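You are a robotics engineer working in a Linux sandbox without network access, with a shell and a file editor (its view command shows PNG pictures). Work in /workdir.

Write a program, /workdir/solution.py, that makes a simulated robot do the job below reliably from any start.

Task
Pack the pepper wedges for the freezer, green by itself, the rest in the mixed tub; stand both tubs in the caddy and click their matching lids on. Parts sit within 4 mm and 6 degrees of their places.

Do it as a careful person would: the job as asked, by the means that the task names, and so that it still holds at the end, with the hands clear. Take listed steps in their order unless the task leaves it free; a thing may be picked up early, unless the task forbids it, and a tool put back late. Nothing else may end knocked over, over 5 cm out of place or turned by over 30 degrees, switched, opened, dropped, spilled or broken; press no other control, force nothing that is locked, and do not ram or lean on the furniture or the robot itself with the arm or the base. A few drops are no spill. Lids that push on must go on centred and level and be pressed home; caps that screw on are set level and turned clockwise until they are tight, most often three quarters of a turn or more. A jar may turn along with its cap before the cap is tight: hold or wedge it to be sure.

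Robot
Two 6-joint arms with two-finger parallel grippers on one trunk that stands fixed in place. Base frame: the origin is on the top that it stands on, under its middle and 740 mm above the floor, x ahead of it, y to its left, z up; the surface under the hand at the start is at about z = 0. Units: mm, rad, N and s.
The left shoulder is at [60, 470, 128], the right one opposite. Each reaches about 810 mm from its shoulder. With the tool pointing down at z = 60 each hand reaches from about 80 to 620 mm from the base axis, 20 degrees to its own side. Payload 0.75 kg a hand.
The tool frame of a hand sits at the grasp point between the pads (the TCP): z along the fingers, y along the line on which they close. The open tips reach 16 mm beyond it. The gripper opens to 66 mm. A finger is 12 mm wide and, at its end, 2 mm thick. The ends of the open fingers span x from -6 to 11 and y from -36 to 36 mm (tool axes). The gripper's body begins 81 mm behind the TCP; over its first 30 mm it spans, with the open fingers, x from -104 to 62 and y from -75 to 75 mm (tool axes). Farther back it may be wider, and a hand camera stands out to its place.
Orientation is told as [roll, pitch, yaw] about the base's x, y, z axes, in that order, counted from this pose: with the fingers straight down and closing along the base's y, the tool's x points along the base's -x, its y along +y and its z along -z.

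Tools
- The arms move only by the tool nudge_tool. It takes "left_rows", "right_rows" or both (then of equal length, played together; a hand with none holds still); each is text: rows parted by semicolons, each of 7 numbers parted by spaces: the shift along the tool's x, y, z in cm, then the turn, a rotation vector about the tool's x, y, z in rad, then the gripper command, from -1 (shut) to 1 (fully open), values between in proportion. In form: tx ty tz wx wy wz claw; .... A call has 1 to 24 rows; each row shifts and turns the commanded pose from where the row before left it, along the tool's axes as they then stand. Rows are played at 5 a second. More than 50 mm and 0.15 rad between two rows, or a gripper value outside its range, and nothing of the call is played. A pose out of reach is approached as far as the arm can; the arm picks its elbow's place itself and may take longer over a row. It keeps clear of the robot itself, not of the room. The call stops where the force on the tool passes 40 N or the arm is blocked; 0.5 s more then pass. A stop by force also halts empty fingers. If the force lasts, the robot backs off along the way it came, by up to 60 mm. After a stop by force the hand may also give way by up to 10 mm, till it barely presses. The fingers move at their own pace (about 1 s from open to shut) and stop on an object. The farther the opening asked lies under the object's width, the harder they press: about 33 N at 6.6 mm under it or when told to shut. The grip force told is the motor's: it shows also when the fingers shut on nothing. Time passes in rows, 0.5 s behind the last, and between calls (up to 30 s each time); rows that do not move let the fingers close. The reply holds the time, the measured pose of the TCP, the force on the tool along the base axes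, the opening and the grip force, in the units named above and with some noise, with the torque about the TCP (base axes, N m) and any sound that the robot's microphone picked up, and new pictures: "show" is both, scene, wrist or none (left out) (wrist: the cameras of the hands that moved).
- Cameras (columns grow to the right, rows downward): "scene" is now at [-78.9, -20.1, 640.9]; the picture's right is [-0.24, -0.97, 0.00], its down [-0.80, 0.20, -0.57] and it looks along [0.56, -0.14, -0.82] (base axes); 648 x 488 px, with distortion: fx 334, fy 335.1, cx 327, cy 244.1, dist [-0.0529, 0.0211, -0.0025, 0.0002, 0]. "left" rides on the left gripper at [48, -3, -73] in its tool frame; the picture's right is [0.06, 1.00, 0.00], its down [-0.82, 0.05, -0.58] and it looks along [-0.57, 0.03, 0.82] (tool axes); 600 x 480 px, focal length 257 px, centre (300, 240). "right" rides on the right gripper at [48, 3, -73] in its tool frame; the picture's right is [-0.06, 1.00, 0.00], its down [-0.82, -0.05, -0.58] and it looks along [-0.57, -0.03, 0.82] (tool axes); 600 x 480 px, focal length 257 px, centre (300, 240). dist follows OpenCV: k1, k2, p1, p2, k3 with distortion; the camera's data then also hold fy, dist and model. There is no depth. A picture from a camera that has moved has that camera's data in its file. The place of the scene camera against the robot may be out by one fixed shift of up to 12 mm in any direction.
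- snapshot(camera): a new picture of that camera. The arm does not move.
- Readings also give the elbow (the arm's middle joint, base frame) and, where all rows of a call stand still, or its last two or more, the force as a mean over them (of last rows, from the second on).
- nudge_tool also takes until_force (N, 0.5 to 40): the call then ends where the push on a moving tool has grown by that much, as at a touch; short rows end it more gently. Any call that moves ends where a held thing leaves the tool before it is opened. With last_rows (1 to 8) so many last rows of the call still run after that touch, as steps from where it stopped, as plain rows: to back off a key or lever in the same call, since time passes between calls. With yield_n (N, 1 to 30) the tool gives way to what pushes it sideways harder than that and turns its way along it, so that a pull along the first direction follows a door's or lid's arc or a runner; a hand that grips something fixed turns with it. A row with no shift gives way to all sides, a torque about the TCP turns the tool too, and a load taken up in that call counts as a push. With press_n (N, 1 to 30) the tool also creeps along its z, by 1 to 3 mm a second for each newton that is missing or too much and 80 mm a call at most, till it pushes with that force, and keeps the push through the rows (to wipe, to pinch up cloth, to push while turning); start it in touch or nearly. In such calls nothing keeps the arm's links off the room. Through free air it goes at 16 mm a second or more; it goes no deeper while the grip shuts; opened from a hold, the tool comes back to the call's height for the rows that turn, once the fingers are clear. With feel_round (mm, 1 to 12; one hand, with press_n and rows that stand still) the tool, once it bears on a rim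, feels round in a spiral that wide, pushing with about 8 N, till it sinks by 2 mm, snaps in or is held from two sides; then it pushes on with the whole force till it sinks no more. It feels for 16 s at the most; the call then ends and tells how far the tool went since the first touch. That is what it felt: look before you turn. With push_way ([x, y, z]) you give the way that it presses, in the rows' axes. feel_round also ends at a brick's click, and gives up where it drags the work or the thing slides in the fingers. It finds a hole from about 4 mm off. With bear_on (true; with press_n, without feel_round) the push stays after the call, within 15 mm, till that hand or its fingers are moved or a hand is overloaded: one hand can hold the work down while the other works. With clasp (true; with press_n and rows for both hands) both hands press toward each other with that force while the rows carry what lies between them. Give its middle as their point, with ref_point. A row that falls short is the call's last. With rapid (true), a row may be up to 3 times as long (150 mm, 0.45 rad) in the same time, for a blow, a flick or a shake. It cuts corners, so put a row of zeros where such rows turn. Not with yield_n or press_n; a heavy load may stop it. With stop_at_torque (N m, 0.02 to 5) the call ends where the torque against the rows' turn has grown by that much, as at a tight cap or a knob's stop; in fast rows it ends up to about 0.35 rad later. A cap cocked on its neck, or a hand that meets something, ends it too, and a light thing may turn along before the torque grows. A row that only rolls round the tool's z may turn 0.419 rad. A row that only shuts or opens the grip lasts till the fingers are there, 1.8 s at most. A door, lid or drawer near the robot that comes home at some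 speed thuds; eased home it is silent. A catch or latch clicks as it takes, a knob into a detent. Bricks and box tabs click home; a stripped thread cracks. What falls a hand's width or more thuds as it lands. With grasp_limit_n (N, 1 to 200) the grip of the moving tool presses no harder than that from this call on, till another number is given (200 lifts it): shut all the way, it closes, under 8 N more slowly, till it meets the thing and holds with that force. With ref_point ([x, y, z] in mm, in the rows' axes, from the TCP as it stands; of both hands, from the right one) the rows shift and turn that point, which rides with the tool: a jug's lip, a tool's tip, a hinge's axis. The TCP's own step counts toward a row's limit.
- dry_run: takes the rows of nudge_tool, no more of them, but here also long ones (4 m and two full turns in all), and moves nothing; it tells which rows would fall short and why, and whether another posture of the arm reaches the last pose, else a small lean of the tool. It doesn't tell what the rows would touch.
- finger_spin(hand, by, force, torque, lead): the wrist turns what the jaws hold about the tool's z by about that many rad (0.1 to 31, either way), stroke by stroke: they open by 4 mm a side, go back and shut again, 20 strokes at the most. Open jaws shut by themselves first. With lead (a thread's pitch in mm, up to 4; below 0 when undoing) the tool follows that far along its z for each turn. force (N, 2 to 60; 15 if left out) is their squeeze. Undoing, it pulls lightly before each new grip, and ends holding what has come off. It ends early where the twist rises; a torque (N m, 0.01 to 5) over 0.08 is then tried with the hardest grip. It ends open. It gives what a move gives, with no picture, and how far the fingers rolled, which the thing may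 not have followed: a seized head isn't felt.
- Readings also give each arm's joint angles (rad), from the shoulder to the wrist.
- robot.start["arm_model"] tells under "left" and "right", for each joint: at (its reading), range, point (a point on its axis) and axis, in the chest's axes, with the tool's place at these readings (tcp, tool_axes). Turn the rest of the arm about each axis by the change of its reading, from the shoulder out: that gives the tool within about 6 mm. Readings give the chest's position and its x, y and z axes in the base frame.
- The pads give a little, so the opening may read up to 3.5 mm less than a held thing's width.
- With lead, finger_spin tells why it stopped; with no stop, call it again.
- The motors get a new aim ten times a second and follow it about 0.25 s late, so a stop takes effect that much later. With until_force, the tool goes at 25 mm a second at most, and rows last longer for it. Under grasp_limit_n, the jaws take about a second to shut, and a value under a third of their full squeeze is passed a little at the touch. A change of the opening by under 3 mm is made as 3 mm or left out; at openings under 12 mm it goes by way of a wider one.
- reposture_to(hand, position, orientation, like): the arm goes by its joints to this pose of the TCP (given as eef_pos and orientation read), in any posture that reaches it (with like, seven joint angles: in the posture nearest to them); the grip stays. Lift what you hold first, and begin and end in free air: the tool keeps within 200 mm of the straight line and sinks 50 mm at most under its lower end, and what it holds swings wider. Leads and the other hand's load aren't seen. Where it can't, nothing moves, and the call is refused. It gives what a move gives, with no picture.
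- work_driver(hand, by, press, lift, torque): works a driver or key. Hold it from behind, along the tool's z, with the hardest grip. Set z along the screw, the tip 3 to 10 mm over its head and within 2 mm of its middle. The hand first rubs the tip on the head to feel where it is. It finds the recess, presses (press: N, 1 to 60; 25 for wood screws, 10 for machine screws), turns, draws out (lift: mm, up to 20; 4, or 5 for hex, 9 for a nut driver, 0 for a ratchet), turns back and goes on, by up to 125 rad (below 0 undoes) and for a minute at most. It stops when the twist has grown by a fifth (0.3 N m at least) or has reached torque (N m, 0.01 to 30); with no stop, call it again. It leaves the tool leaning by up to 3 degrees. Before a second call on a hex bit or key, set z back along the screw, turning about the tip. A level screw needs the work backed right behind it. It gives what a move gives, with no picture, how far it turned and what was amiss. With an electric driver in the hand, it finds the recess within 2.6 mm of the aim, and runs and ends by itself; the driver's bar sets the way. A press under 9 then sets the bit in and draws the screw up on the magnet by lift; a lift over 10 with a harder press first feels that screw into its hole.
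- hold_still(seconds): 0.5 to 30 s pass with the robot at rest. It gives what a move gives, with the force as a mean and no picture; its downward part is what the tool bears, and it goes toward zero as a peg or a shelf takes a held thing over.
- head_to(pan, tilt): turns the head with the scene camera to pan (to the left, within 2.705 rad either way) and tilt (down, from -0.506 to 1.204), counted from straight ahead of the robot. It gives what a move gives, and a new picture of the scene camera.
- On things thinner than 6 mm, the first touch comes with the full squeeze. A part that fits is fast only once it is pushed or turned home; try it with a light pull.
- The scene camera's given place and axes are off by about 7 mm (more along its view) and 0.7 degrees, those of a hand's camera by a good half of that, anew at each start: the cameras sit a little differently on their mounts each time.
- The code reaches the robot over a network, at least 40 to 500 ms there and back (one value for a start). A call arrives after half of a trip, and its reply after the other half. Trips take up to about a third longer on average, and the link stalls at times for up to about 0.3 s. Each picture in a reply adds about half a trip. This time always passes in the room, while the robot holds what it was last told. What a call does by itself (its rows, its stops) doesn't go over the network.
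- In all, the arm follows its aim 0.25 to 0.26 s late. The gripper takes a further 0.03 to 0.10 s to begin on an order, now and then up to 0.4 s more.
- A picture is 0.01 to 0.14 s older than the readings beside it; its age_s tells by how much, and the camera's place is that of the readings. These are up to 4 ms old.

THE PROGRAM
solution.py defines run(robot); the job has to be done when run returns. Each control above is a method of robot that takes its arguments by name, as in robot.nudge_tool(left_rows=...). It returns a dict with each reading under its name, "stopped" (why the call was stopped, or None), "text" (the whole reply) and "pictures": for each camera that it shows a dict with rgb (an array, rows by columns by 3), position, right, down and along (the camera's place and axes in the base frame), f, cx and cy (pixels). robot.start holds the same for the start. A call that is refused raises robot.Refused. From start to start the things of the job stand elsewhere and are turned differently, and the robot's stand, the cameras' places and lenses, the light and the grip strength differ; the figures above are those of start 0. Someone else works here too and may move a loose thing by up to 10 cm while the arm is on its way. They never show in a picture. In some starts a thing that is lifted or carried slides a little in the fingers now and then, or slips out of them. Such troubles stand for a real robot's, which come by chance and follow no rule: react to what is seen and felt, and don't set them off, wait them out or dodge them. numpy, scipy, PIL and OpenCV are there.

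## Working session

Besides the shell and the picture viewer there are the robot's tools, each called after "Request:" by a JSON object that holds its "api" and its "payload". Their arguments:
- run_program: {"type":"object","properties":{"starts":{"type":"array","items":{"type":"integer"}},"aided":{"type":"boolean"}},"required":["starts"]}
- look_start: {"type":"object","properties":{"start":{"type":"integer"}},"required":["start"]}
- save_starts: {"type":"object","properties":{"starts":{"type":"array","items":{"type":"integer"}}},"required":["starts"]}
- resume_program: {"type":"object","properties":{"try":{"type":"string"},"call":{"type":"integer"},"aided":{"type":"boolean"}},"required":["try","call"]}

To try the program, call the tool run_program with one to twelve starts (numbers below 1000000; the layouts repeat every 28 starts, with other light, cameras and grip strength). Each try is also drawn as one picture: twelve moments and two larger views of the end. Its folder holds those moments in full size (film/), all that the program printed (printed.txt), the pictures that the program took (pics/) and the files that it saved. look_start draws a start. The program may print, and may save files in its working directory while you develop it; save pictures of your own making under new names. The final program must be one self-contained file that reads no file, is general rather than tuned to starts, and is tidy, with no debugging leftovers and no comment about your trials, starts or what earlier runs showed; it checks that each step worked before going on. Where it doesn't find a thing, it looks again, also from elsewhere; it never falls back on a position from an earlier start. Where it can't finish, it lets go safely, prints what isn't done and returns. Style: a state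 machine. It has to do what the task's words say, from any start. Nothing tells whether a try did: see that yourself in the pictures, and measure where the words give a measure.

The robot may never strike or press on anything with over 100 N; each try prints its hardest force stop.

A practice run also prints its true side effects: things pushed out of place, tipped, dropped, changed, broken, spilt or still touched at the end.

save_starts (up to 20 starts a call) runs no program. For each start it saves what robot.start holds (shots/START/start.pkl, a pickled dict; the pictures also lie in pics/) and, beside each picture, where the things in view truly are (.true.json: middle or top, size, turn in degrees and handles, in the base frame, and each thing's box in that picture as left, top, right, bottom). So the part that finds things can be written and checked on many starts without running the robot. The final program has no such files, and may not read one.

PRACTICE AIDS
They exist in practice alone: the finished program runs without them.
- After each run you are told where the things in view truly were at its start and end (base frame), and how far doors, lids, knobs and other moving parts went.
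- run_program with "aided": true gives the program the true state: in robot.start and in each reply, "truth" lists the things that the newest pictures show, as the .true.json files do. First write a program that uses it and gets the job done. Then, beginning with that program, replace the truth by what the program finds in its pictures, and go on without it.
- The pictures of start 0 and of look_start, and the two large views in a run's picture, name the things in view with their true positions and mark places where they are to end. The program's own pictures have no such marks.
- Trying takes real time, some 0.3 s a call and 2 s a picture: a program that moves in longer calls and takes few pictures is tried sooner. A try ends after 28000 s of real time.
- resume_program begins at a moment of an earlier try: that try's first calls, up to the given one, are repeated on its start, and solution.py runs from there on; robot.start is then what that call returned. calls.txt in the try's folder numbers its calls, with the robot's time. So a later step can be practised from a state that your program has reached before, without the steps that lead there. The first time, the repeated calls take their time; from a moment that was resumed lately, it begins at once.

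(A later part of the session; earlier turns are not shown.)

```bash
cd /workdir && cat src/70_job.py
```

```text
# ----------------------------------------------------------------------------- the job

WEDGES_EACH = 3         # by the leaflet
HEAD_PANS, HEAD_TILT = (-0.2, -0.65, 0.3), 0.95
SOFT_GRIP, FIRM_GRIP = 6, 200
WEDGE_LEEWAY = 10.5     # a fingertip may come down on the board's edge
MOST_STEPS, MOST_SEARCHES, MOST_TRIES = 200, 3, 7


def camera_error(view, places, pixels):
    """The shift and turn of a camera under which known places fall on their pixels."""
    given = view.camera

    def error(change):
        return Pose(12 * change[:3], turn(0.014 * change[3:]))

    def misses(change):
        view.camera = given * error(change)
        return np.r_[(view.project(places) - pixels).ravel() / 2, change / 1.5]

    change = least_squares(misses, np.zeros(6), loss="soft_l1").x
    view.camera = given
    return error(change)


class Load:
    """What a hand holds: the thing, its pose in the hand's axes, and the width at which it was gripped."""

    def __init__(self, thing, held, width):
        self.thing, self.held, self.width = thing, held, width
        self.is_wedge, self.setbacks = isinstance(thing, Wedge), 0

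    @property
    def points(self):
        return self.held.of(WEDGE_SKIN if self.is_wedge else self.thing.hull)


class Job:
    """The state machine. Each state is a method that does one step, checks it and gives the next state."""

    def __init__(self, robot):
        self.link = Link(robot)
        self.left, self.right = Arm(self.link, "left"), Arm(self.link, "right")
        self.table = Table([self.left.shoulder, self.right.shoulder])
        self.arm, self.load, self.wedge, self.colour = self.right, None, None, GREEN
        self.packed = {colour: 0 for colour in COLOURS}
        self.tries = []         # where the taking of a wedge has been tried in vain, and along which line
        self.handovers = []     # where the left hand has laid wedges down for the right one
        self.scene_error, self.landmarks = None, {}
        self.lid_hand, self.lid_pitch = None, 0.0
        self.surveyed, self.searches = False, 0

    def run(self):
        """Steps through the states. When the steps run out it withdraws, if it can with an empty hand."""
        state = self.survey
        for steps_left in range(MOST_STEPS, 0, -1):
            if steps_left <= (2 if self.load else 8):
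                state = self.withdraw
            try:
                state = state()
            except (Setback, self.link.robot.Refused, np.linalg.LinAlgError, cv2.error) as trouble:
                print(f"Setback: {trouble}")
                state = self.recover
            if not state:
                break
        self.report()

    # ------------------------------------------------------------------------- moving and looking

    @property
    def points(self):
        """Points round the working hand and its load."""
        opening = max(self.arm.opening, (self.arm.claw + 1) * FULL_OPENING / 2)
        return np.vstack([hand_points(opening)] + ([self.load.points] if self.load else []))

    @property
    def carried(self):
        return [self.load.thing] if self.load else []

    def travel(self, goal):
        hazards = self.table.hazards(self.load.thing) if self.load and self.load.is_wedge else ()
        self.arm.follow(self.table.route(self.arm, goal, self.points, self.carried, hazards), 30 if self.load else 45)

    def park(self):
        home = Pose([280, np.sign(self.arm.shoulder[1]) * 490, 260], hand_axes(0))
        if self.arm.miss(home) > 30:
            self.travel(home)

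    def use(self, arm):
        """Makes an arm the working one, the other being out of its way."""
        self.arm = self.left if arm is self.right else self.right
        self.park()
        self.arm = arm

    def look(self):
        view = self.arm.look()
        self.table.hide_leaflets(view)
        if self.load and self.load.is_wedge:
            view.hide(view.tool.of(self.load.points), 14)
        return view

    def look_from_above(self, place, height, aside=0.0):
        self.travel(viewpoint(self.arm, self.table, place, height, self.points, self.carried, aside))
        return self.look()

    def sight(self, view, thing):
        """Notes a thing's pose from a hand's picture. Tells whether it shows, and close enough to be exact."""
        fit = thing.find(view)
        if not fit:
            return False
        if apart(fit.pose.p, view.tool.p) > 85:
            thing.note(view, fit)
            return False
        if thing.askew:
            floor = float(self.table.floor(fit.pose.p))
            thing.move_to(fit.pose)
            if fit.pose.lean < 0.07 and abs(fit.pose.p[2] - floor) < 6:
                thing.put(standing(fit.pose.of(thing.middle * UP), floor, fit.pose.yaw))
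        else:
            thing.move_to((fit.pose if thing.z else self.arm.level(view, fit)).upright(thing.middle))
        return True

    def inspect(self, thing, height):
        """Goes above a thing, following it if it has been moved, and gives the picture that shows it."""
        higher = 0
        for _ in range(4):
            place = thing.pose.p
            view = self.look_from_above(place, height + higher + 45 * thing.askew, higher / 30)
            if self.sight(view, thing):
                return view
            higher = 0 if apart(place, thing.pose.p) > 10 else higher + 40
        raise self.miss_of(thing)

    def miss_of(self, thing):
        if thing.base:
            thing.lose(thing.pose)
        return Setback(f"the {thing.name} is not where it was")

    def approach(self, update, plan, standoff, leeway=0.0):
        """Takes the open hand to the grasp that plan() gives, once it still holds after
        update(view) has had a picture from just before it. Gives that grasp."""
        for looks in range(5):
            grasp = plan()
            if looks and self.arm.miss(grasp * Pose([0, 0, -standoff])) < 12:
                self.arm.follow([grasp * Pose([0, 0, -standoff / 2])], 20)
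                self.arm.settle(grasp * Pose([0, 0, -standoff / 2]), 2.8)
                self.arm.land(grasp, leeway)
                return grasp
            self.travel(grasp * Pose([0, 0, -standoff]))
            update(self.look())
        raise Setback("the grasp keeps shifting")

    def take(self, thing, grasp, least, most):
        """Lifts a thing clear, if the fingers have shut on it at a likely width."""
        self.surveyed = False
        if not least < self.arm.opening < most:
            raise Setback(f"the fingers have shut at {self.arm.opening:.0f} mm")
        hand = Pose(vec(grasp.p[:2], self.arm.pose.p[2]), grasp.R)
        self.load = Load(thing, hand.inv() * thing.pose, self.arm.opening)
        self.arm.rise(30, 12)
        self.check_load()

    def check_load(self):
        if self.arm.opening < self.load.width / 3:
            raise Setback("the load has slipped out")

    def refit_load(self, view):
        """Measures how the load lies in the fingers. It can slide and turn only in the plane of the pads."""
        load, view = self.load, copy.copy(view)
        view.camera = self.arm.mount
        guesses = [load.held.shifted(slid * UP) for slid in (-4, 0, 5, 10)]
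        fit = best_fit(view, load.thing.shape, guesses, 0.2, (4, 1.5, 6, 0.03, 0.1, 0.01))
        if fit:
            load.held = fit.pose

    def let_go(self, spare, rise):
        """Opens a little, lest the fingertips drag what they touch, and wider as the hand draws back."""
        opening = self.arm.opening
        self.arm.grip(opening + 8)
        self.load = None
        self.arm.spread(opening + spare)
        self.arm.follow([self.arm.pose * Pose([0, 0, -rise])], 15)

    # ------------------------------------------------------------------------- states: finding things

    def survey(self):
        """Finds everything with the head's camera, both hands out of the way."""
        table = self.table
        self.use(self.right)
        self.park()
        missing, wedges = [thing for thing in table.things if not thing.base], None
        for pan in HEAD_PANS:
            picture = self.link.call("head_to", pan=pan, tilt=HEAD_TILT)["pictures"]["scene"]
            if self.landmarks and not self.scene_error:
                self.scene_error = self.register(View(picture))
            view = View(picture)
            view.camera = view.camera * (self.scene_error or Pose([0, 0, 0]))
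            found = find_leaflets(view)
            table.leaflets = found + [old for old in table.leaflets if all(apart(old.p, new.p) > 300 for new in found)]
            table.hide_leaflets(view)
            for thing in list(missing):
                fit = thing.find(view)
                if fit:
                    thing.note(view, fit)
                    missing.remove(thing)
            for lid in table.lids.values():
                if lid.base and table.caddy not in missing and not lid.fills_place(view):
                    lid.lose(lid.pose)
            if wedges is None:
                wedges = [wedge for wedge in table.loose_wedges(view) if table.lies_on_top(view, wedge)]
            if table.leaflets and not missing:
                break
        table.wedges, self.surveyed = wedges, True
        for thing in missing:
            thing.askew = thing in table.vessels and bool(thing.pose)
        if any(not thing.pose for thing in table.things[1:]):
            return self.search if self.searches < MOST_SEARCHES else self.withdraw
        return self.choose if self.scene_error else self.measure

    def register(self, view):
        """How the head's camera is out, going by the places that the hands have measured."""
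        self.table.hide_leaflets(view)
        fits = [(place, thing.find(view)) for thing, place in self.landmarks.items()]
        pairs = [(place, view.project(fit.pose.p)) for place, fit in fits if fit and apart(place, fit.pose.p) < 45]
        return camera_error(view, *map(np.array, zip(*pairs))) if pairs else Pose([0, 0, 0])

    def measure(self):
        """Looks at the large things from close by, which also shows how the arms' readings are out."""
        for thing in (self.table.board, self.table.caddy, *self.table.tubs.values()):
            if thing.pose and thing not in self.landmarks:
                self.use(self.left if thing is self.table.board else self.right)
                self.inspect(thing, 135)
                self.landmarks[thing] = thing.pose.p
        return self.survey

    def search(self):
        """Looks for what is missing from all over the table, with the hands' cameras."""
        table, self.searches = self.table, self.searches + 1
        for arm, places in ((self.left, ((200, 280), (380, 200), (200, 60))),
                            (self.right, ((200, -80), (380, -100), (250, -300), (460, -450)))):
            self.use(arm)
            arm.spread(FULL_OPENING)
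            for place in places:
                view = self.look_from_above(vec(place, 0), 160 + 30 * self.searches, 0.8 * (self.searches - 1))
                for thing in table.things:
                    fit = not thing.pose and thing.find(view)
                    if fit:
                        thing.note(view, fit)
                table.wedges += [wedge for wedge in table.loose_wedges(view) if wedge.whole and apart(wedge.p, view.tool.p) < 220
                                 and table.lies_on_top(view, wedge) and all(apart(wedge.p, other.p) > 35 for other in table.wedges)]
        return self.choose if self.scene_error else self.survey

    def failed_at(self, place):
        return [line for there, line in self.tries if apart(there, place) < 25]

    def needs_relay(self, place):
        """Whether a wedge at a place is one for the left hand to bring nearer to the right one."""
        return (lean_needed(self.right, place) > max(0.07, lean_needed(self.left, place) + 0.03)
                and all(apart(place, spot) > 25 for spot in self.handovers))

    def choose(self):
        """Picks the next step: the wedges first, then the tubs, then the lids."""
        table = self.table
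        wedges = [wedge for wedge in table.wedges if not table.lids[wedge.colour].base and len(self.failed_at(wedge.p)) < MOST_TRIES]
        if wedges:
            far = [wedge for wedge in wedges if self.needs_relay(wedge.p)]
            direct = [wedge for wedge in wedges if wedge not in far]
            relay = far and (not direct or self.arm is self.left and self.relay_spot(3.5) is not None)
            self.wedge = max(far if relay else direct,
                             key=lambda wedge: table.room(wedge.p * [1, 1, 0], [wedge]) - 40 * len(self.failed_at(wedge.p)))
            self.use(self.left if relay else self.right)
            return self.pick_wedge
        if not self.surveyed:
            return self.survey
        if min(self.packed.values()) < WEDGES_EACH and self.searches < 2 and not table.caddy.riders:
            return self.search
        self.use(self.right)
        for self.colour in COLOURS:
            if not table.tubs[self.colour].base:
                return self.pick_tub
        for self.colour in COLOURS:
            if not table.lids[self.colour].base:
                return self.sight_lid
        return self.withdraw

    # ------------------------------------------------------------------------- states: wedges

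    def pick_wedge(self):
        arm, table = self.arm, self.table
        failed, line, plans = self.failed_at(self.wedge.p), np.zeros(3), itertools.count()
        self.tries.append((self.wedge.p, line))

        def plan():
            grasp, opening = wedge_grasp(arm, table, self.wedge, failed, next(plans))
            line[:] = grasp.R[:, 1]
            arm.spread(opening)
            return grasp

        arm.spread(60)
        self.wedge.evidence = []
        self.recognise(self.look_from_above(self.wedge.p, 105, 0.8 * len(failed)))
        grasp = self.approach(self.recognise, plan, 42, WEDGE_LEEWAY)
        table.wedges.remove(self.wedge)
        arm.press(2, 1.2)       # the floor is felt more surely than seen
        width = np.ptp(self.wedge.pose.of(WEDGE_SKIN) @ arm.pose.R[:, 1])
        for _ in range(2):
            if arm.grip(0, SOFT_GRIP) < width + 4:
                break
            arm.rise(2)     # the tips may drag on the floor
        self.take(self.wedge, grasp, 3.5, 39)
        self.tries.pop()
        return self.drop_wedge if arm is self.right else self.relay_wedge

    def recognise(self, view):
        """Finds the wanted wedge, those round it and the slab that it lies on or near in a hand's picture."""
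        table, wanted = self.table, self.wedge
        slab = table.caddy if table.caddy.holds(wanted.p, 25) else table.board
        fit = slab.find(view)
        slab_shows = fit and fit.shown > 0.3 and fit.errors[:3].max() < 2
        if slab_shows:
            slab.move_to(standing(self.arm.level(view, fit).p, 0, fit.pose.yaw))
        seen = [wedge for wedge in table.loose_wedges(view) if wedge.whole and apart(wedge.p, wanted.p) < 130]
        table.wedges.remove(wanted)
        for wedge in seen:
            floor = table.floor(wedge.p + 9 * circle(8)[0]).mean()
            wedge.fit(floor)
            if apart(wedge.p, wanted.p) < 13:
                wedge.fit(floor, wanted.evidence)
        seen = [wedge for wedge in seen if wedge.misfit < 2.5]
        table.wedges = [old for old in table.wedges if all(apart(old.p, new.p) > 22 for new in seen)] + seen
        self.wedge = min(seen, key=lambda wedge: apart(wedge.p, wanted.p) + 10 * (wedge.colour != wanted.colour), default=None)
        if not self.wedge or apart(self.wedge.p, wanted.p) > 35:
            raise Setback("a wedge is not where it was")
        if not slab_shows and len(self.wedge.evidence) > 1 and slab.pose and slab.holds(wanted.p, 40):
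            slab.move_to(slab.pose.shifted((self.wedge.p - wanted.p) * [1, 1, 0]))      # both seem shifted alike

    def relay_spot(self, most_cost):
        """A free place that both arms reach, on the board if there is one, or None if each is too awkward."""
        spots = self.table.free_spots(34, self.carried)
        costs = sum(np.maximum(apart(spots, arm.shoulder) - 540, 0) / scale for arm, scale in ((self.right, 10), (self.left, 15)))
        costs = costs + np.maximum(205 - spots[:, 0], 0) / 12 + (spots[:, 2] == 0) + apart(spots, vec(250, 0)) / 100
        return spots[np.argmin(costs)] if len(spots) and costs.min() < most_cost else None

    def lay_wedge(self, pose):
        """Lays the wedge on the floor under a pose of the hand."""
        goal = over_floor(self.table, pose, np.vstack([self.load.points, tip_points(self.load.width) + 3 * UP]), 1.5)
        self.travel(goal.shifted(25 * UP))
        self.arm.land(goal, WEDGE_LEEWAY)
        self.check_load()
        self.load.thing.p = goal.of(self.load.held.p)
        self.table.wedges.append(self.load.thing)
        self.let_go(14, 35)

    def relay_wedge(self):
        """Lays the wedge down where the right hand can take it, turned to suit that hand."""
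        spot = self.relay_spot(12)
        if spot is None:
            raise Setback("there is no free place to hand a wedge over")
        self.handovers.append(spot)
        poses = [self.arm.within_reach(Pose(spot + 20 * UP, hand_axes(self.right.outward(spot) + yaw))) for yaw in (0, np.pi)]
        self.lay_wedge(min(poses, key=self.arm.strain))
        return self.choose

    def drop_wedge(self):
        arm, colour = self.arm, self.load.thing.colour
        tub = self.table.tubs[colour]
        before = tub.contents(self.inspect(tub, 125))
        goal = release_in_tub(arm, self.table, tub, before, self.load.width + 8)
        arm.settle(goal * Pose([0, 0, -38]), 3.5)
        arm.follow([goal], 14)
        self.check_load()
        self.let_go(8, 125 - goal.p[2])
        view = self.look()
        self.sight(view, tub)
        if sum((apart(before, place) > 3.5).all() for place in tub.contents(view)) < 14:
            raise Setback(f"the wedge does not show in the {tub.name}")
        self.packed[colour] += 1
        return self.choose

    # ------------------------------------------------------------------------- states: tubs

    def in_well(self, tub):
        return not tub.askew and apart(self.table.caddy.wells, tub.pose.p).min() < 9 and abs(tub.pose.p[2] - WELL_FLOOR) < 7

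    def pick_tub(self):
        arm, table, tub = self.arm, self.table, self.table.tubs[self.colour]

        def update(view):
            if not self.sight(view, tub):
                raise self.miss_of(tub)

        def plan():
            return easiest(arm, [(cost + 2.0 * (apart(inside, hand.of([PAD, 0, TIP])) < 18).any(), hand)
                                 for cost, hand in turned_options(arm, table, tub, tub.pose, hold)])

        arm.spread(40)
        self.inspect(table.caddy, 135)
        inside = tub.contents(self.inspect(tub, 125))
        if self.in_well(tub):
            tub.put(standing(tub.pose.p, WELL_FLOOR), table.caddy)
            return self.choose
        ends = tub.pose, standing(table.caddy.well(self.colour), WELL_FLOOR)
        holds = [(8 * pitch ** 2, tub_hold(flip, pitch)) for flip in (-1, 1) for pitch in PITCHES]
        hold = cheapest([(cost + sum(cheapest(turned_options(arm, table, tub, end, hold))[0] for end in ends), hold)
                         for cost, hold in holds])[1]
        arm.spread(28)
        grasp = self.approach(update, plan, 45)
        arm.grip(0, FIRM_GRIP)
        self.take(tub, grasp, 0.7, 6)
        return self.set_tub

    def carry_to(self, place):
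        """The pose of the hand in which its load stands at a place."""
        load = self.load
        return easiest(self.arm, turned_options(self.arm, self.table, load.thing,
                                                standing(place, place[2], (self.arm.pose * load.held).yaw), load.held.inv()))

    def set_tub(self):
        arm, caddy, tub = self.arm, self.table.caddy, self.load.thing
        for looks in range(5):
            goal = self.carry_to(caddy.well(tub.colour))
            if looks and arm.miss(goal.shifted(34 * UP)) < 10:
                break
            self.travel(goal.shifted(34 * UP))
            view = self.look()
            self.refit_load(view)
            fit = caddy.refit(view, 0.17, (8, 8, 2, 0.012, 0.012, 0.05))
            if not fit:
                raise self.miss_of(caddy)
            caddy.move_to(fit.pose.upright(RING_HEIGHT / 2))
        arm.settle(goal.shifted(25 * UP), 1.8, 12)
        arm.follow([goal.shifted(4 * UP)], 8)
        arm.press(3, 1.4)
        self.check_load()
        if arm.pose.p[2] - goal.p[2] > 8:
            raise Setback(f"the {tub.name} does not sink into its well")
        tub.put(standing(caddy.well(tub.colour), WELL_FLOOR), caddy)
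        self.let_go(18, 40)
        arm.spread(40)
        self.inspect(tub, 125)
        if not self.in_well(tub):
            raise self.miss_of(tub)
        return self.choose

    # ------------------------------------------------------------------------- states: lids

    def on_tub(self, lid, pose):
        return norm(pose.p - self.table.tubs[lid.colour].pose.of(LID_SEAT * UP)) < 14

    def sight_lid(self):
        """Finds the lid's handle, and a pitch of the hand that suits both taking it and pressing it on.
        A lid that lies askew or in an awkward place is moved first."""
        arm, table, lid = self.arm, self.table, self.table.lids[self.colour]
        arm.spread(40)
        was_askew = lid.askew
        lid.align(self.inspect(lid, 95))
        if lid.clicked and self.on_tub(lid, lid.pose):
            lid.put(lid.pose.upright(lid.middle), table.tubs[lid.colour])
        if was_askew and not lid.askew:
            return self.choose
        taking = [(8 * pitch ** 2 + cheapest(lid_grasps(arm, table, lid, pitch))[0], pitch) for pitch in PITCHES]
        cost, self.lid_pitch = cheapest([(cost + cheapest(lid_seats(arm, table, table.tubs[self.colour], pitch))[0], pitch)
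                                         for cost, pitch in taking])
        if lid.askew or not lid.moved and (cost > cheapest(taking)[0] + 9 or cheapest(taking)[0] > 9):
            self.lid_pitch, self.lid_hand, lid.moved = cheapest(taking)[1], None, True
            return self.pick_lid
        return self.sight_tub

    def sight_tub(self):
        """Measures the tub from the pose in which the hand will come back with the lid."""
        arm, tub = self.arm, self.table.tubs[self.colour]
        arm.spread(50)
        for looks in range(5):
            hover = easiest(arm, lid_seats(arm, self.table, tub, self.lid_pitch)).shifted(28 * UP)
            if looks and arm.miss(hover) < 10:
                self.lid_hand = arm.pose
                return self.pick_lid
            self.travel(hover)
            if not self.sight(self.look(), tub):
                self.inspect(tub, 150)
        raise self.miss_of(tub)

    def pick_lid(self):
        arm, lid = self.arm, self.table.lids[self.colour]
        planned_at = lid.pose.p

        def update(view):
            if not self.sight(view, lid) or apart(lid.pose.p, planned_at) > 30:
                raise self.miss_of(lid)
            lid.align(view)

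        def plan():
            return arm.within_reach(easiest(arm, lid_grasps(arm, self.table, lid, self.lid_pitch)), 0)

        arm.spread(34)
        grasp = self.approach(update, plan, 44)
        arm.grip(0, FIRM_GRIP)
        self.take(lid, grasp, 8, 16)
        return self.press_lid if self.lid_hand else self.put_down

    def press_lid(self):
        """Lowers the lid onto the tub and presses it home. If it rides on the rim, it is tried a little to each side."""
        arm, lid = self.arm, self.load.thing
        tub = self.table.tubs[lid.colour]
        self.travel(self.lid_hand)
        for shift in [0 * UP, *(2.5 * circle(6)[0][[0, 3, 1, 4, 2, 5]])]:
            self.refit_load(self.look())
            seat = standing(tub.pose.p + shift, tub.pose.p[2] + LID_SEAT, (self.lid_hand * self.load.held).yaw)
            goal, self.link.clicked = seat * self.load.held.inv(), False
            arm.lower(goal.shifted(9 * UP))
            arm.follow([goal.shifted(2 * UP)], 5)
            self.check_load()
            for force, seconds, lowest, highest in ((5, 1, -4, 8), (15, 2, -4, 4), (28, 2, -4, 3)):
                if not self.link.clicked and lowest < arm.pose.p[2] - goal.p[2] < highest:
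                    arm.press(force, seconds)
            sunk = goal.p[2] - arm.pose.p[2]
            arm.touch()
            if self.link.clicked:
                lid.put(seat, tub)
                lid.clicked = True
                self.let_go(14, 40)
                return self.check_lid
            arm.follow([goal.shifted(25 * UP)], 12)
            if sunk > 4:
                raise Setback(f"the {tub.name} is not under its lid")
        raise Setback(f"the {lid.name} does not click on")

    def check_lid(self):
        lid = self.table.lids[self.colour]
        self.arm.spread(40)
        self.arm.follow([self.lid_hand.shifted(30 * UP)])
        fit = lid.refit(self.look(), lid.least, (20, 20, 20, 0.03, 0.03, 0.1))
        if not fit or not self.on_tub(lid, fit.pose):
            raise self.miss_of(lid)
        return self.choose

    # ------------------------------------------------------------------------- states: trouble, and the end

    def recover(self):
        """Puts down what the hand still holds, in a free place or else right where it is, and gets the hand clear."""
        arm, load, self.surveyed = self.arm, self.load, False
        if load and arm.grip(0) > load.width / 3:
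            load.setbacks += 1
            if load.setbacks < 3:
                return self.put_down
            arm.touch(3, 5)
        if load and not load.is_wedge:
            load.thing.lose(arm.pose * load.held)
        if load or arm.pose.p[2] < 95:
            self.let_go(10, max(95 - arm.pose.p[2], 20))
        return self.survey

    def put_down(self):
        arm, table, load = self.arm, self.table, self.load
        spots = table.free_spots(34 if load.is_wedge else 70, self.carried)
        if not len(spots):
            raise Setback("there is no free place to put a thing down")
        reach = apart(spots, arm.shoulder)
        awkward = np.abs(reach - np.clip(reach, 230, 500)) + np.maximum(200 - spots[:, 0], 0) + 5 * spots[:, 2]
        spot = spots[np.argmin(apart(spots, arm.pose.p) + 3 * awkward)]
        if load.is_wedge:
            self.lay_wedge(viewpoint(arm, table, spot, 20, self.points, self.carried))
        else:
            self.travel(self.carry_to(spot).shifted(35 * UP))
            self.refit_load(self.look())
            goal = self.carry_to(spot)
            arm.follow([goal.shifted(20 * UP), goal.shifted(4 * UP)], 10)
            arm.press(3, 1.4)
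            load.thing.put(standing(spot, spot[2], (goal * load.held).yaw))
            self.let_go(14, 45)
        return self.survey

    def withdraw(self):
        """Lowers what is still held till it touches, lets go, and takes both hands away."""
        if self.load:
            self.arm.touch(3, 5)
            self.let_go(14, 45)
        self.use(self.right)
        self.park()

    def report(self):
        table = self.table
        undone = [f"{len(table.wedges)} wedges lie loose"] * bool(table.wedges)
        undone += [f"the {tub.name} is not in the caddy" for tub in table.tubs.values() if not tub.base]
        undone += [f"the {lid.name} is not on" for lid in table.lids.values() if not lid.base]
        print("Not done: " + "; ".join(undone) if undone else "Done: no wedge lies loose; both tubs are in the caddy and shut.")
        for colour, count in self.packed.items():
            if count < WEDGES_EACH:
                print(f"Not confirmed: only {count} wedges were seen going into the {colour} tub.")


def run(robot):
    Job(robot).run()
```

```bash
cd /workdir && cat src/20_arm.py
```

```text
# ----------------------------------------------------------------------------- arms

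DOWN = np.diag([-1.0, 1.0, -1.0])
TIP = 16.0          # from the TCP to the fingertips
PAD = 3.0           # the pads' middle along the tool's x
FULL_OPENING = 66.0
WRIST = 200.0       # from the TCP back to the wrist
SPAN = 585.0        # from the shoulder to the wrist, with the elbow still a little bent
NEAREST = 140.0     # from the base joint's axis to the wrist
MOST_LEAN = 0.85
INWARD_LIMIT = 1.31     # how far the base joint turns toward the trunk
# By how much friction makes each joint trail and its load makes it sag: rad, and rad for each mm of reach.
DEAD_BAND, DEAD_BAND_RISE = vec(3.5, 8.0, 8.5, 3.5, 5.0, 4.5) / 1e3, vec(0, 28, 0, 0, 0, 0) / 1e6
SAG_RISE = vec(0, -45, 0, 0, 0, 0) / 1e6


class Setback(Exception):
    """A step did not work."""


def hand_axes(yaw, lean=(0, 0, 0)):
    """Fingers down and leaned by a rotation vector; then turned till the hand's camera looks along yaw."""
    return about_z(yaw) @ turn(lean) @ DOWN


def yaw_and_lean(axes):
    lean = swing(-UP, axes[:, 2])
    yaw = bearing((lean.T @ axes @ DOWN)[:, 0])
    return yaw, about_z(-yaw) @ turn_of(lean)


def finger_edges(opening, side):
    """A finger's two tip corners, and the ways from them along its outer and inner edge."""
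    y = side * (opening / 2 + 0.2)
    return vec(8.2, y, TIP), vec(-2.1, y, TIP), vec(0.19, side * 0.47, -1), vec(-0.345, side * 0.09, -1)


def finger_marks(opening):
    rows, end, flank = [], np.linspace(0.2, 0.8, 6)[:, None], np.linspace(3, 22, 10)[:, None]
    for side in (-1, 1):
        a, b, outer, inner = finger_edges(opening, side)
        rows += [marks(a + (b - a) * end, b - a, [0, -side, 0], LIGHT, 0.6),
                 marks(a + outer * flank, outer, [1, 0, 0.5], LIGHT, 0.6),
                 marks(b + inner * flank, inner, [0, -side, 0], LIGHT, 0.6)]
    return np.vstack(rows)


class Link:
    """The robot and its latest readings."""

    def __init__(self, robot):
        self.robot, self.now, self.clicked = robot, robot.start, False

    def call(self, name, **arguments):
        reply = getattr(self.robot, name)(**arguments)
        if "left_eef_pos" in reply:
            self.now = reply
        self.clicked |= any(word in str(reply.get("heard")) for word in ("snap", "click"))
        return reply


class Arm:
    """One arm with its gripper and camera. Its poses are corrected for the tilt and the height by
    which the readings are seen to be out, and its moves lead each joint by that joint's dead band."""

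    def __init__(self, link, side):
        self.link, self.side = link, side
        start, self.used = link.now, [0, 1, 3, 4, 5, 6]
        model, chest = start["arm_model"][side], vec(start["chest position"])
        self.zero = vec(model["at"])[self.used]
        self.points = np.array(model["point"])[self.used] + chest
        self.axes = unit(np.array(model["axis"])[self.used])
        self.rest = Pose(model["tcp"] + chest, turn(turn_of(np.array(model["tool_axes"]).T)))
        self.shoulder = self.points[1]
        self.slack, self.claw, self.sightings = np.zeros(6), 1.0, []
        first = View(start["pictures"][side])
        self.given_mount, self.wood = self.read_pose.inv() * first.camera, first.wood
        self.mount, self.mount_merit = self.given_mount, 0.0
        self.calibrate(start["pictures"][side])

    def reading(self, name):
        return self.link.now[f"{self.side}_{name}"]

    @property
    def read_pose(self):
        return Pose(self.reading("eef_pos"), Rotation.from_euler("xyz", self.reading("orientation")).as_matrix() @ DOWN)

    @property
    def pose(self):
        return self.corrected(self.read_pose)

    @property
    def opening(self):
        return self.reading("gripper_width")

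    def corrected(self, pose, way=1):
        """The true pose for one that is read; with way -1 the other way round."""
        if not self.sightings:
            return pose
        table = np.array(self.sightings)
        weights = table[:, 2] / (apart(table, pose.p) ** 2 + 80 ** 2) ** 2
        *tilt, rise = way * weights @ table[:, 3:] / weights.sum()
        return Pose(pose.p + rise * UP, turn(about_z(self.outward(pose.p)) @ tilt) @ pose.R)

    def forward(self, joints):
        """The tool's pose at these joint angles, and its Jacobian."""
        chain, axes, points = Pose([0, 0, 0]), [], []
        for axis, point, angle in zip(self.axes, self.points, joints - self.zero):
            axes.append(chain.R @ axis)
            points.append(chain.of(point))
            spin = turn(axis * angle)
            chain = chain * Pose(point - spin @ point, spin)
        pose = chain * self.rest
        return pose, np.vstack([np.cross(axes, pose.p - np.array(points)).T, np.array(axes).T])

    def inverse(self, goal, joints):
        for _ in range(30):
            pose, jacobian = self.forward(joints)
            miss = vec(goal.p - pose.p, turn_of(goal.R @ pose.R.T))
            if np.abs(miss).max() < 1e-4:
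                break
            step = np.linalg.lstsq(jacobian, miss, rcond=None)[0]
            joints = joints + step / max(1, np.abs(step).max() / 0.2)
        return joints

    def joints(self):
        return self.inverse(self.read_pose, vec(self.reading("joint angles"))[self.used])

    def outward(self, p):
        return bearing(p - self.shoulder)

    def twist(self, pose):
        """About how far the last joint is from the middle of its range."""
        return wrap(yaw_and_lean(pose.R)[0] - self.outward(pose.p - WRIST * pose.R[:, 2]))

    def overtwisted(self, pose):
        """Close to the arm's own base the hand has less room to turn."""
        return abs(self.twist(pose)) > (1.7 if apart(pose.of([0, 0, -WRIST]), self.shoulder) < 240 else 2.8)

    def excess(self, pose, margin=0.0):
        """The level shift by which the wrist lies outside the room that it can get to, less a margin."""
        wrist = self.corrected(pose, -1).of([0, 0, -WRIST]) - self.shoulder
        inward = -np.sign(self.shoulder[1])
        fence = heading(inward * (INWARD_LIMIT + np.pi / 2))
        allowed = (wrist - max(wrist @ fence + margin / 3, 0) * fence) * [1, 1, 0]
        farthest = np.sqrt(max((SPAN - margin) ** 2 - wrist[2] ** 2, 0))
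        return wrist * [1, 1, 0] - unit(allowed) * np.clip(norm(allowed), NEAREST, farthest)

    def within_reach(self, pose, margin=20.0):
        """The pose, leaned about its TCP as far as the arm needs to get there."""
        for _ in range(12):
            excess = self.excess(pose, margin)
            if norm(excess) < 0.05 or pose.lean > 0.9:
                break
            pose = Pose(pose.p, swing(pose.R[:, 2], WRIST * pose.R[:, 2] + excess) @ pose.R)
        return pose

    def strain(self, pose):
        """A cost for how awkward a pose is for the arm."""
        return 0.12 * self.twist(pose) ** 2 + 50 * self.overtwisted(pose) + (norm(self.excess(pose, 20)) / 9) ** 2

    def detour(self, pose):
        """A cost for turning the hand from where it is to a pose."""
        return min(abs(self.twist(pose) - self.twist(self.pose)) + norm(yaw_and_lean(pose.R)[1] - yaw_and_lean(self.pose.R)[1]), 0.3) / 0.5

    def between(self, begin, end, shares):
        """Poses at these shares of a straight line, the last joint keeping within its range."""
        (yaw, lean), (last_yaw, last_lean) = yaw_and_lean(begin.R), yaw_and_lean(end.R)
        untwist = self.twist(end) - self.twist(begin)
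        sweep = wrap(last_yaw - yaw - untwist) + untwist
        return [Pose(begin.p + (end.p - begin.p) * s, hand_axes(yaw + sweep * s, lean + (last_lean - lean) * s)) for s in shares]

    def line(self, begin, end, pace):
        """One pose for each row from begin to end, setting off and arriving gently."""
        angle = 2 * norm(turn_of(begin.R.T @ self.between(begin, end, [0.5])[0].R))
        count = int(np.ceil(max(norm(end.p - begin.p) / pace, angle / 0.12, 1)))
        shares = np.r_[0.3, np.arange(1, count), count - 0.3, count] / count if count > 1 else [1.0]
        return [self.within_reach(pose, -2) for pose in self.between(begin, end, shares)]

    def play(self, rows, **options):
        for first in range(0, len(rows), 24):
            text = "; ".join(" ".join(f"{v:.4f}" for v in vec(row, self.claw)) for row in rows[first:first + 24])
            reply = self.link.call("nudge_tool", **{f"{self.side}_rows": text}, **options)
            if reply["stopped"]:
                break
        return reply

    def lag(self, pose, slack):
        """By how much the joints trail their command at a pose. slack, from -1 to 1, is each one's place in its dead band."""
        reach = apart(pose.of([0, 0, -WRIST / 2]), self.shoulder)
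        return slack * (DEAD_BAND + DEAD_BAND_RISE * reach) + SAG_RISE * reach

    def follow(self, goals, pace=40.0):
        """One pass along straight lines through the goals, at pace mm a row."""
        if goals[-1].lean > MOST_LEAN or self.within_reach(goals[-1], -2).lean > MOST_LEAN:
            raise Setback(f"a place is out of the {self.side} hand's reach")
        joints, slack, rows, path = self.joints(), self.slack, [], [self.pose]
        for goal in goals:
            if goal is goals[-1] or norm(goal.p - path[-1].p) > 4 or norm(goal.R - path[-1].R) > 0.1:
                path += self.line(path[-1], goal, pace)
        told = self.forward(joints + self.lag(path[0], slack))[0]
        for pose in path[1:]:
            ahead = self.inverse(self.corrected(pose, -1), joints)
            slack = slack + np.minimum(np.abs(ahead - joints) / 0.003, 1) * (np.sign(ahead - joints) - slack)
            aim = self.forward(ahead + self.lag(pose, slack))[0]
            if norm(aim.p - pose.p) > 70:
                raise Setback(f"the {self.side} arm has no way to a place")
            joints, step, told = ahead, told.inv() * aim, aim
            spin = turn_of(step.R)
            parts = int(np.ceil(max(norm(step.p) / 49, norm(spin) / 0.148, 1e-6)))
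            rows += [vec(turn(-spin * k / parts) @ step.p / 10, spin) / parts for k in range(parts)]
        reply = self.play(rows + [np.zeros(6)] * (2 if len(rows) < 3 else 1))
        if reply["stopped"]:
            self.slack = np.zeros(6)
            raise Setback(f"the {self.side} hand {reply['stopped']}")
        band = self.lag(path[-1], 1) - self.lag(path[-1], 0)
        self.slack = np.clip(slack + 0.7 * (joints - self.joints()) / band, -1.4, 1.4)

    def miss(self, goal):
        """How far the tool is from a goal, a degree counting as 1.5 mm and the way along the fingers as a third."""
        return max(norm(goal.inv().of(self.pose.p) * [1, 1, 1 / 3]), 86 * norm(turn_of(self.pose.R @ goal.R.T)))

    def settle(self, goal, within, pace=20.0):
        """Moves till the tool is this close to a goal. It does not turn back for having come a little too far."""
        for _ in range(5):
            beyond = np.clip(goal.inv().of(self.pose.p)[2], 0, 3 * within - 1)
            if self.miss(goal) > within:
                self.follow([goal * Pose([0, 0, beyond])], pace)
        if self.miss(goal) > within + 6:
            raise Setback(f"the {self.side} hand does not get to its place")

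    def lower(self, goal):
        """Comes down on a goal in steps, so that no joint has to turn back, centring as it goes."""
        for height in (14, 9, 5, 2, 0, 0, 0):
            if height < 2 or self.pose.p[2] > goal.p[2] + height + 2:
                self.follow([goal.shifted(height * UP)], 8)
            if self.pose.p[2] < goal.p[2] + 3 and apart(self.pose.p, goal.p) < 0.8:
                break

    def land(self, goal, leeway=0.0):
        """Goes the last stretch along the fingers, stopping short first so as not to overshoot.
        It may meet something by so much leeway before the goal."""
        for short in (4, 0):
            off = goal.inv().of(self.pose.p)
            if off[2] < -short - 1.5 or norm(off[:2]) > 2:
                self.follow([goal * Pose([0, 0, max(off[2], -short)])], 8 + short)
            if goal.inv().of(self.pose.p)[2] < -max(short + 6.5, leeway):
                raise Setback(f"the {self.side} hand has come down on something")

    def touch(self, force=1, seconds=1):
        """Bears just lightly on what is under the hand, taking its push off or creeping down to it."""
        self.press(force, seconds)
        self.slack = np.zeros(6)

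    def rise(self, by, pace=20.0):
        self.follow([self.pose.shifted(by * UP)], pace)

    def spread(self, opening):
        """Sets the opening that the fingers take during the next move."""
        self.claw = 2 * min(opening, FULL_OPENING) / FULL_OPENING - 1

    def grip(self, opening, limit=None):
        self.spread(opening)
        self.play([np.zeros(6)] * 2, **({"grasp_limit_n": limit} if limit else {}))
        return self.opening

    def press(self, force, seconds):
        """Creeps straight down till it pushes with this force."""
        self.play([np.zeros(6)] * int(5 * seconds), press_n=force, push_way=[float(v) for v in -self.pose.R[2]])

    def calibrate(self, picture):
        """Finds from the fingers in a picture how the camera truly sits on the hand."""
        if self.mount_merit > 0.9:
            return
        view, rows = View(picture, self.given_mount), finger_marks(self.opening)
        for x, y in ((0, 0), (-5, -4), (-5, 4), (5, -4), (5, 4), (0, 7), (0, -7)):
            fit = fit_outline(view, lambda eye: rows, Pose([x, y, 0]), [4, 4, 4, 0.005, 0.005, 0.005], (12, 8, 5, 3, 2))
            if fit.merit > max(self.mount_merit, 0.6):
                self.mount, self.mount_merit = fit.pose.inv() * self.given_mount, fit.merit

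    def look(self):
        """A picture of the hand's camera with the fingers masked."""
        picture = self.link.call("snapshot", camera=self.side)["pictures"][self.side]
        if self.opening > 30:
            self.calibrate(picture)
        view = View(picture, wood=self.wood)
        view.read = view.camera * self.given_mount.inv()
        self.place(view)
        known = any(apart(sighting, view.read.p) < 130 for sighting in self.sightings)
        view.slack = (20, 20, 4, 0.02, 0.02, 0.1) if known else (20, 20, 8, 0.04, 0.04, 0.1)
        for side in (-1, 1):
            a, b, outer, inner = finger_edges(self.opening, side)
            view.hide(view.tool.of([a, b, a + 60 * outer, b + 60 * inner, b + 90 * inner, a + 60 * outer - [80, 0, 0]]), 4)
        return view

    def place(self, view):
        view.tool = self.corrected(view.read)
        view.camera = view.tool * self.mount

    def level(self, view, fit):
        """Learns from a thing that stands on the top how the readings are out here.
        Corrects the view by that, and gives the thing's pose in it."""
        from_tool = view.tool.inv() * fit.pose
        seen = view.read * from_tool
        upright = swing(seen.R[:, 2], UP)
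        rise = -(view.read.p + upright @ (seen.p - view.read.p))[2]
        if abs(rise) < 14 and norm(turn_of(upright)) < 0.16:
            trust = 1 / (fit.errors[3:5] @ fit.errors[3:5] + 0.005 ** 2)
            self.sightings.append(vec(view.read.p[:2], trust, about_z(-self.outward(view.read.p)) @ turn_of(upright), rise))
            self.place(view)
        return view.tool * from_tool
```

```bash
cd /workdir && ls runs/032_start4009 runs/032_start4009/film | head -40; head -30 runs/032_start4009/calls.txt | cut -c1-600; cat dev/hook.py
```

```text
runs/032_start4009:
calls.txt
film
film.png
log.pkl
pics
printed.txt
solution.py
trace.txt

runs/032_start4009/film:
00_0s.png
01_50s.png
02_97s.png
03_155s.png
04_252s.png
05_300s.png
06_364s.png
07_412s.png
08_452s.png
09_476s.png
10_500s.png
11_518s.png
1 4.4 s nudge_tool
2 5.3 s nudge_tool
3 7.4 s nudge_tool
4 8.7 s head_to
5 10.5 s nudge_tool
6 10.7 s snapshot
7 11.9 s nudge_tool
8 12.0 s snapshot
9 13.2 s nudge_tool
10 13.3 s snapshot
11 14.5 s nudge_tool
12 14.6 s snapshot
13 15.7 s nudge_tool
14 16.9 s head_to
15 18.7 s nudge_tool
16 18.9 s snapshot
17 20.0 s nudge_tool
18 20.2 s snapshot
19 21.3 s nudge_tool
20 21.5 s snapshot
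21 22.6 s nudge_tool
22 22.8 s snapshot
23 24.0 s nudge_tool
24 25.2 s head_to
25 27.0 s nudge_tool
26 27.1 s snapshot
27 28.3 s nudge_tool
28 28.5 s snapshot
29 29.6 s nudge_tool
30 29.8 s snapshot


# ===== dev instrumentation (not part of the final program) =====
import pickle as _pk, time as _tm, traceback as _tb
np.set_printoptions(linewidth=200,suppress=True,precision=1)
_LOG=[]; _T={}; _VERB=True
def _P(*a):
    if _VERB: print(*a)
def _truth(name,near=None):
    c=[t for t in _T.get('now',[]) if name in t['name']]
    if near is not None: c.sort(key=lambda t:apart(t['centre'],near))
    return c[0] if c else None
def _wrap(cls,name,after=None,before=None):
    f=getattr(cls,name)
    def g(self,*a,**k):
        b=before and before(self,*a,**k)
        r=f(self,*a,**k)
        if after: after(self,r,b,*a,**k)
        return r
    g.__name__=name; setattr(cls,name,g)
def _call(self,r,b,name,**k):
    _T['n']=_T.get('n',0)+1
    if _T['n']>700 or _tm.time()-_T.setdefault('t0',_tm.time())>3000: raise RuntimeError('dev cap')
    if r.get('truth'): _T['now']=r['truth']
    _LOG.append(dict(state=_T.get('state'),n=_T['n'],name=name,args=k,reply={a:v for a,v in r.items() if a!='pictures'}))
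    if r.get('stopped') or r.get('heard'): _P('   !',_T['n'],name,r.get('stopped'),r.get('heard'))
_wrap(Link,'call',_call)
for _n in 'survey measure search pick_wedge relay_wedge drop_wedge pick_tub set_tub sight_lid sight_tub pick_lid press_lid check_lid recover put_down withdraw'.split():
    _wrap(Job,_n,before=lambda self,_n=_n:_T.update(state=_n) or print(f"[{_T.get('n',0)}] t={self.link.now['t']:.0f} {_n} {self.arm.side}",(self.wedge.colour,self.wedge.p) if _n=='pick_wedge' else ''))
def _follow(self,r,b,goals,*a,**k):
    _LOG[-1]['follow']=(self.side,goals[-1].p,goals[-1].R,self.pose.p,self.pose.R,b)
    _P(f'     {_T["n"]} to',goals[-1].p,len(goals),'miss',self.pose.p-goals[-1].p,'%.1f'%np.degrees(norm(turn_of(self.pose.R@goals[-1].R.T))),'lean %.0f tw %.1f'%(np.degrees(goals[-1].lean),self.twist(goals[-1])),'F',self.reading('force'))
_wrap(Arm,'follow',_follow,lambda self,*a,**k:self.pose.p)
_wrap(Arm,'grip',lambda self,r,b,*a,**k:_P('     grip',a,r))
_wrap(Arm,'press',lambda self,r,b,*a:_P('     press',a,r,'moved',self.pose.p-b,'F',self.reading('force')),lambda self,*a:self.pose.p)
_wrap(Arm,'level',lambda self,r,b,view,fit,*a:_P('     level tilt',np.degrees(self.sightings[-1][3:6]),'rise %.1f'%self.sightings[-1][6],'trust %.0f'%(self.sightings[-1][2]/1000),'merit %.2f'%fit.merit))
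def _sight(self,r,b,view,thing):
    t=_truth({'board':'board','caddy':'caddy'}.get(thing.name,'lid' if 'lid' in thing.name else thing.name.replace(' tub',' pepper tub')),thing.pose.p)
    _P('     sight',thing.name,r,thing.pose.p,t and thing.pose.p[:2]-t['centre'][:2],'merit %.2f'%(_T['fit'].merit if _T['fit'] else -1),'askew'*thing.askew)
_wrap(Job,'sight',_sight)
_wrap(Thing,'find',lambda self,r,b,view:_T.update(fit=r))
_wrap(Caddy,'refit',lambda self,r,b,view,*a:_P('     caddy refit',r and (r.pose.p-self.pose.p,'%.2f'%r.merit)))
_wrap(Arm,'look',lambda self,r,b:_LOG[-1].update(look=dict(tool=(r.tool.p,r.tool.R),camera=(r.camera.p,r.camera.R),mm=self.mount_merit)))
def _rec(self,r,b,view):
    w=self.wedge; t=_truth('wedge',w.p)
    _P('     wedge',w.p,'axis z %.1f crown z %.1f misfit %.1f'%(w.pose.R[2,1],w.pose.R[2,2],w.misfit),t and (w.p-t['centre'],t['foot_top_z']))
_wrap(Job,'recognise',_rec)
def _refit(self,r,b,view):
    d=b.inv()*self.load.held; _P('     load shift',d.p,np.degrees(turn_of(d.R)))
_wrap(Job,'refit_load',_refit,lambda self,view:self.load.held)
def _survey(self,r,b):
    _P('     wedges',[(w.colour[0],*np.round(w.p[:2]).astype(int).tolist(),_truth('wedge',w.p) and int(apart(w.p,_truth('wedge',w.p)['centre']))) for w in self.table.wedges],'leaflets',[L.p[:2] for L in self.table.leaflets])
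_wrap(Job,'survey',_survey)
import builtins as _bi
_OUT=[]
def print(*a):
    s=' '.join(map(str,a)); _OUT.append(s)
    if s.startswith(('Setback','Done','Not ','Traceback')): _bi.print(f"[{_T.get('n')} {_T.get('state')}]",s[:2000 if s[0]=='T' else 170])
def run(robot):
    t0=_tm.process_time(); job=Job(robot)
    try: job.run()
    except Exception: print(_tb.format_exc())
    _bi.print('calls',_T['n'],'t',job.link.now['t'],'cpu %.0f'%(_tm.process_time()-t0),'MB',__import__('resource').getrusage(0).ru_maxrss//1024)
    open('trace.txt','w').write('\n'.join(_OUT))
    _pk.dump(_LOG,open('log.pkl','wb'))
```

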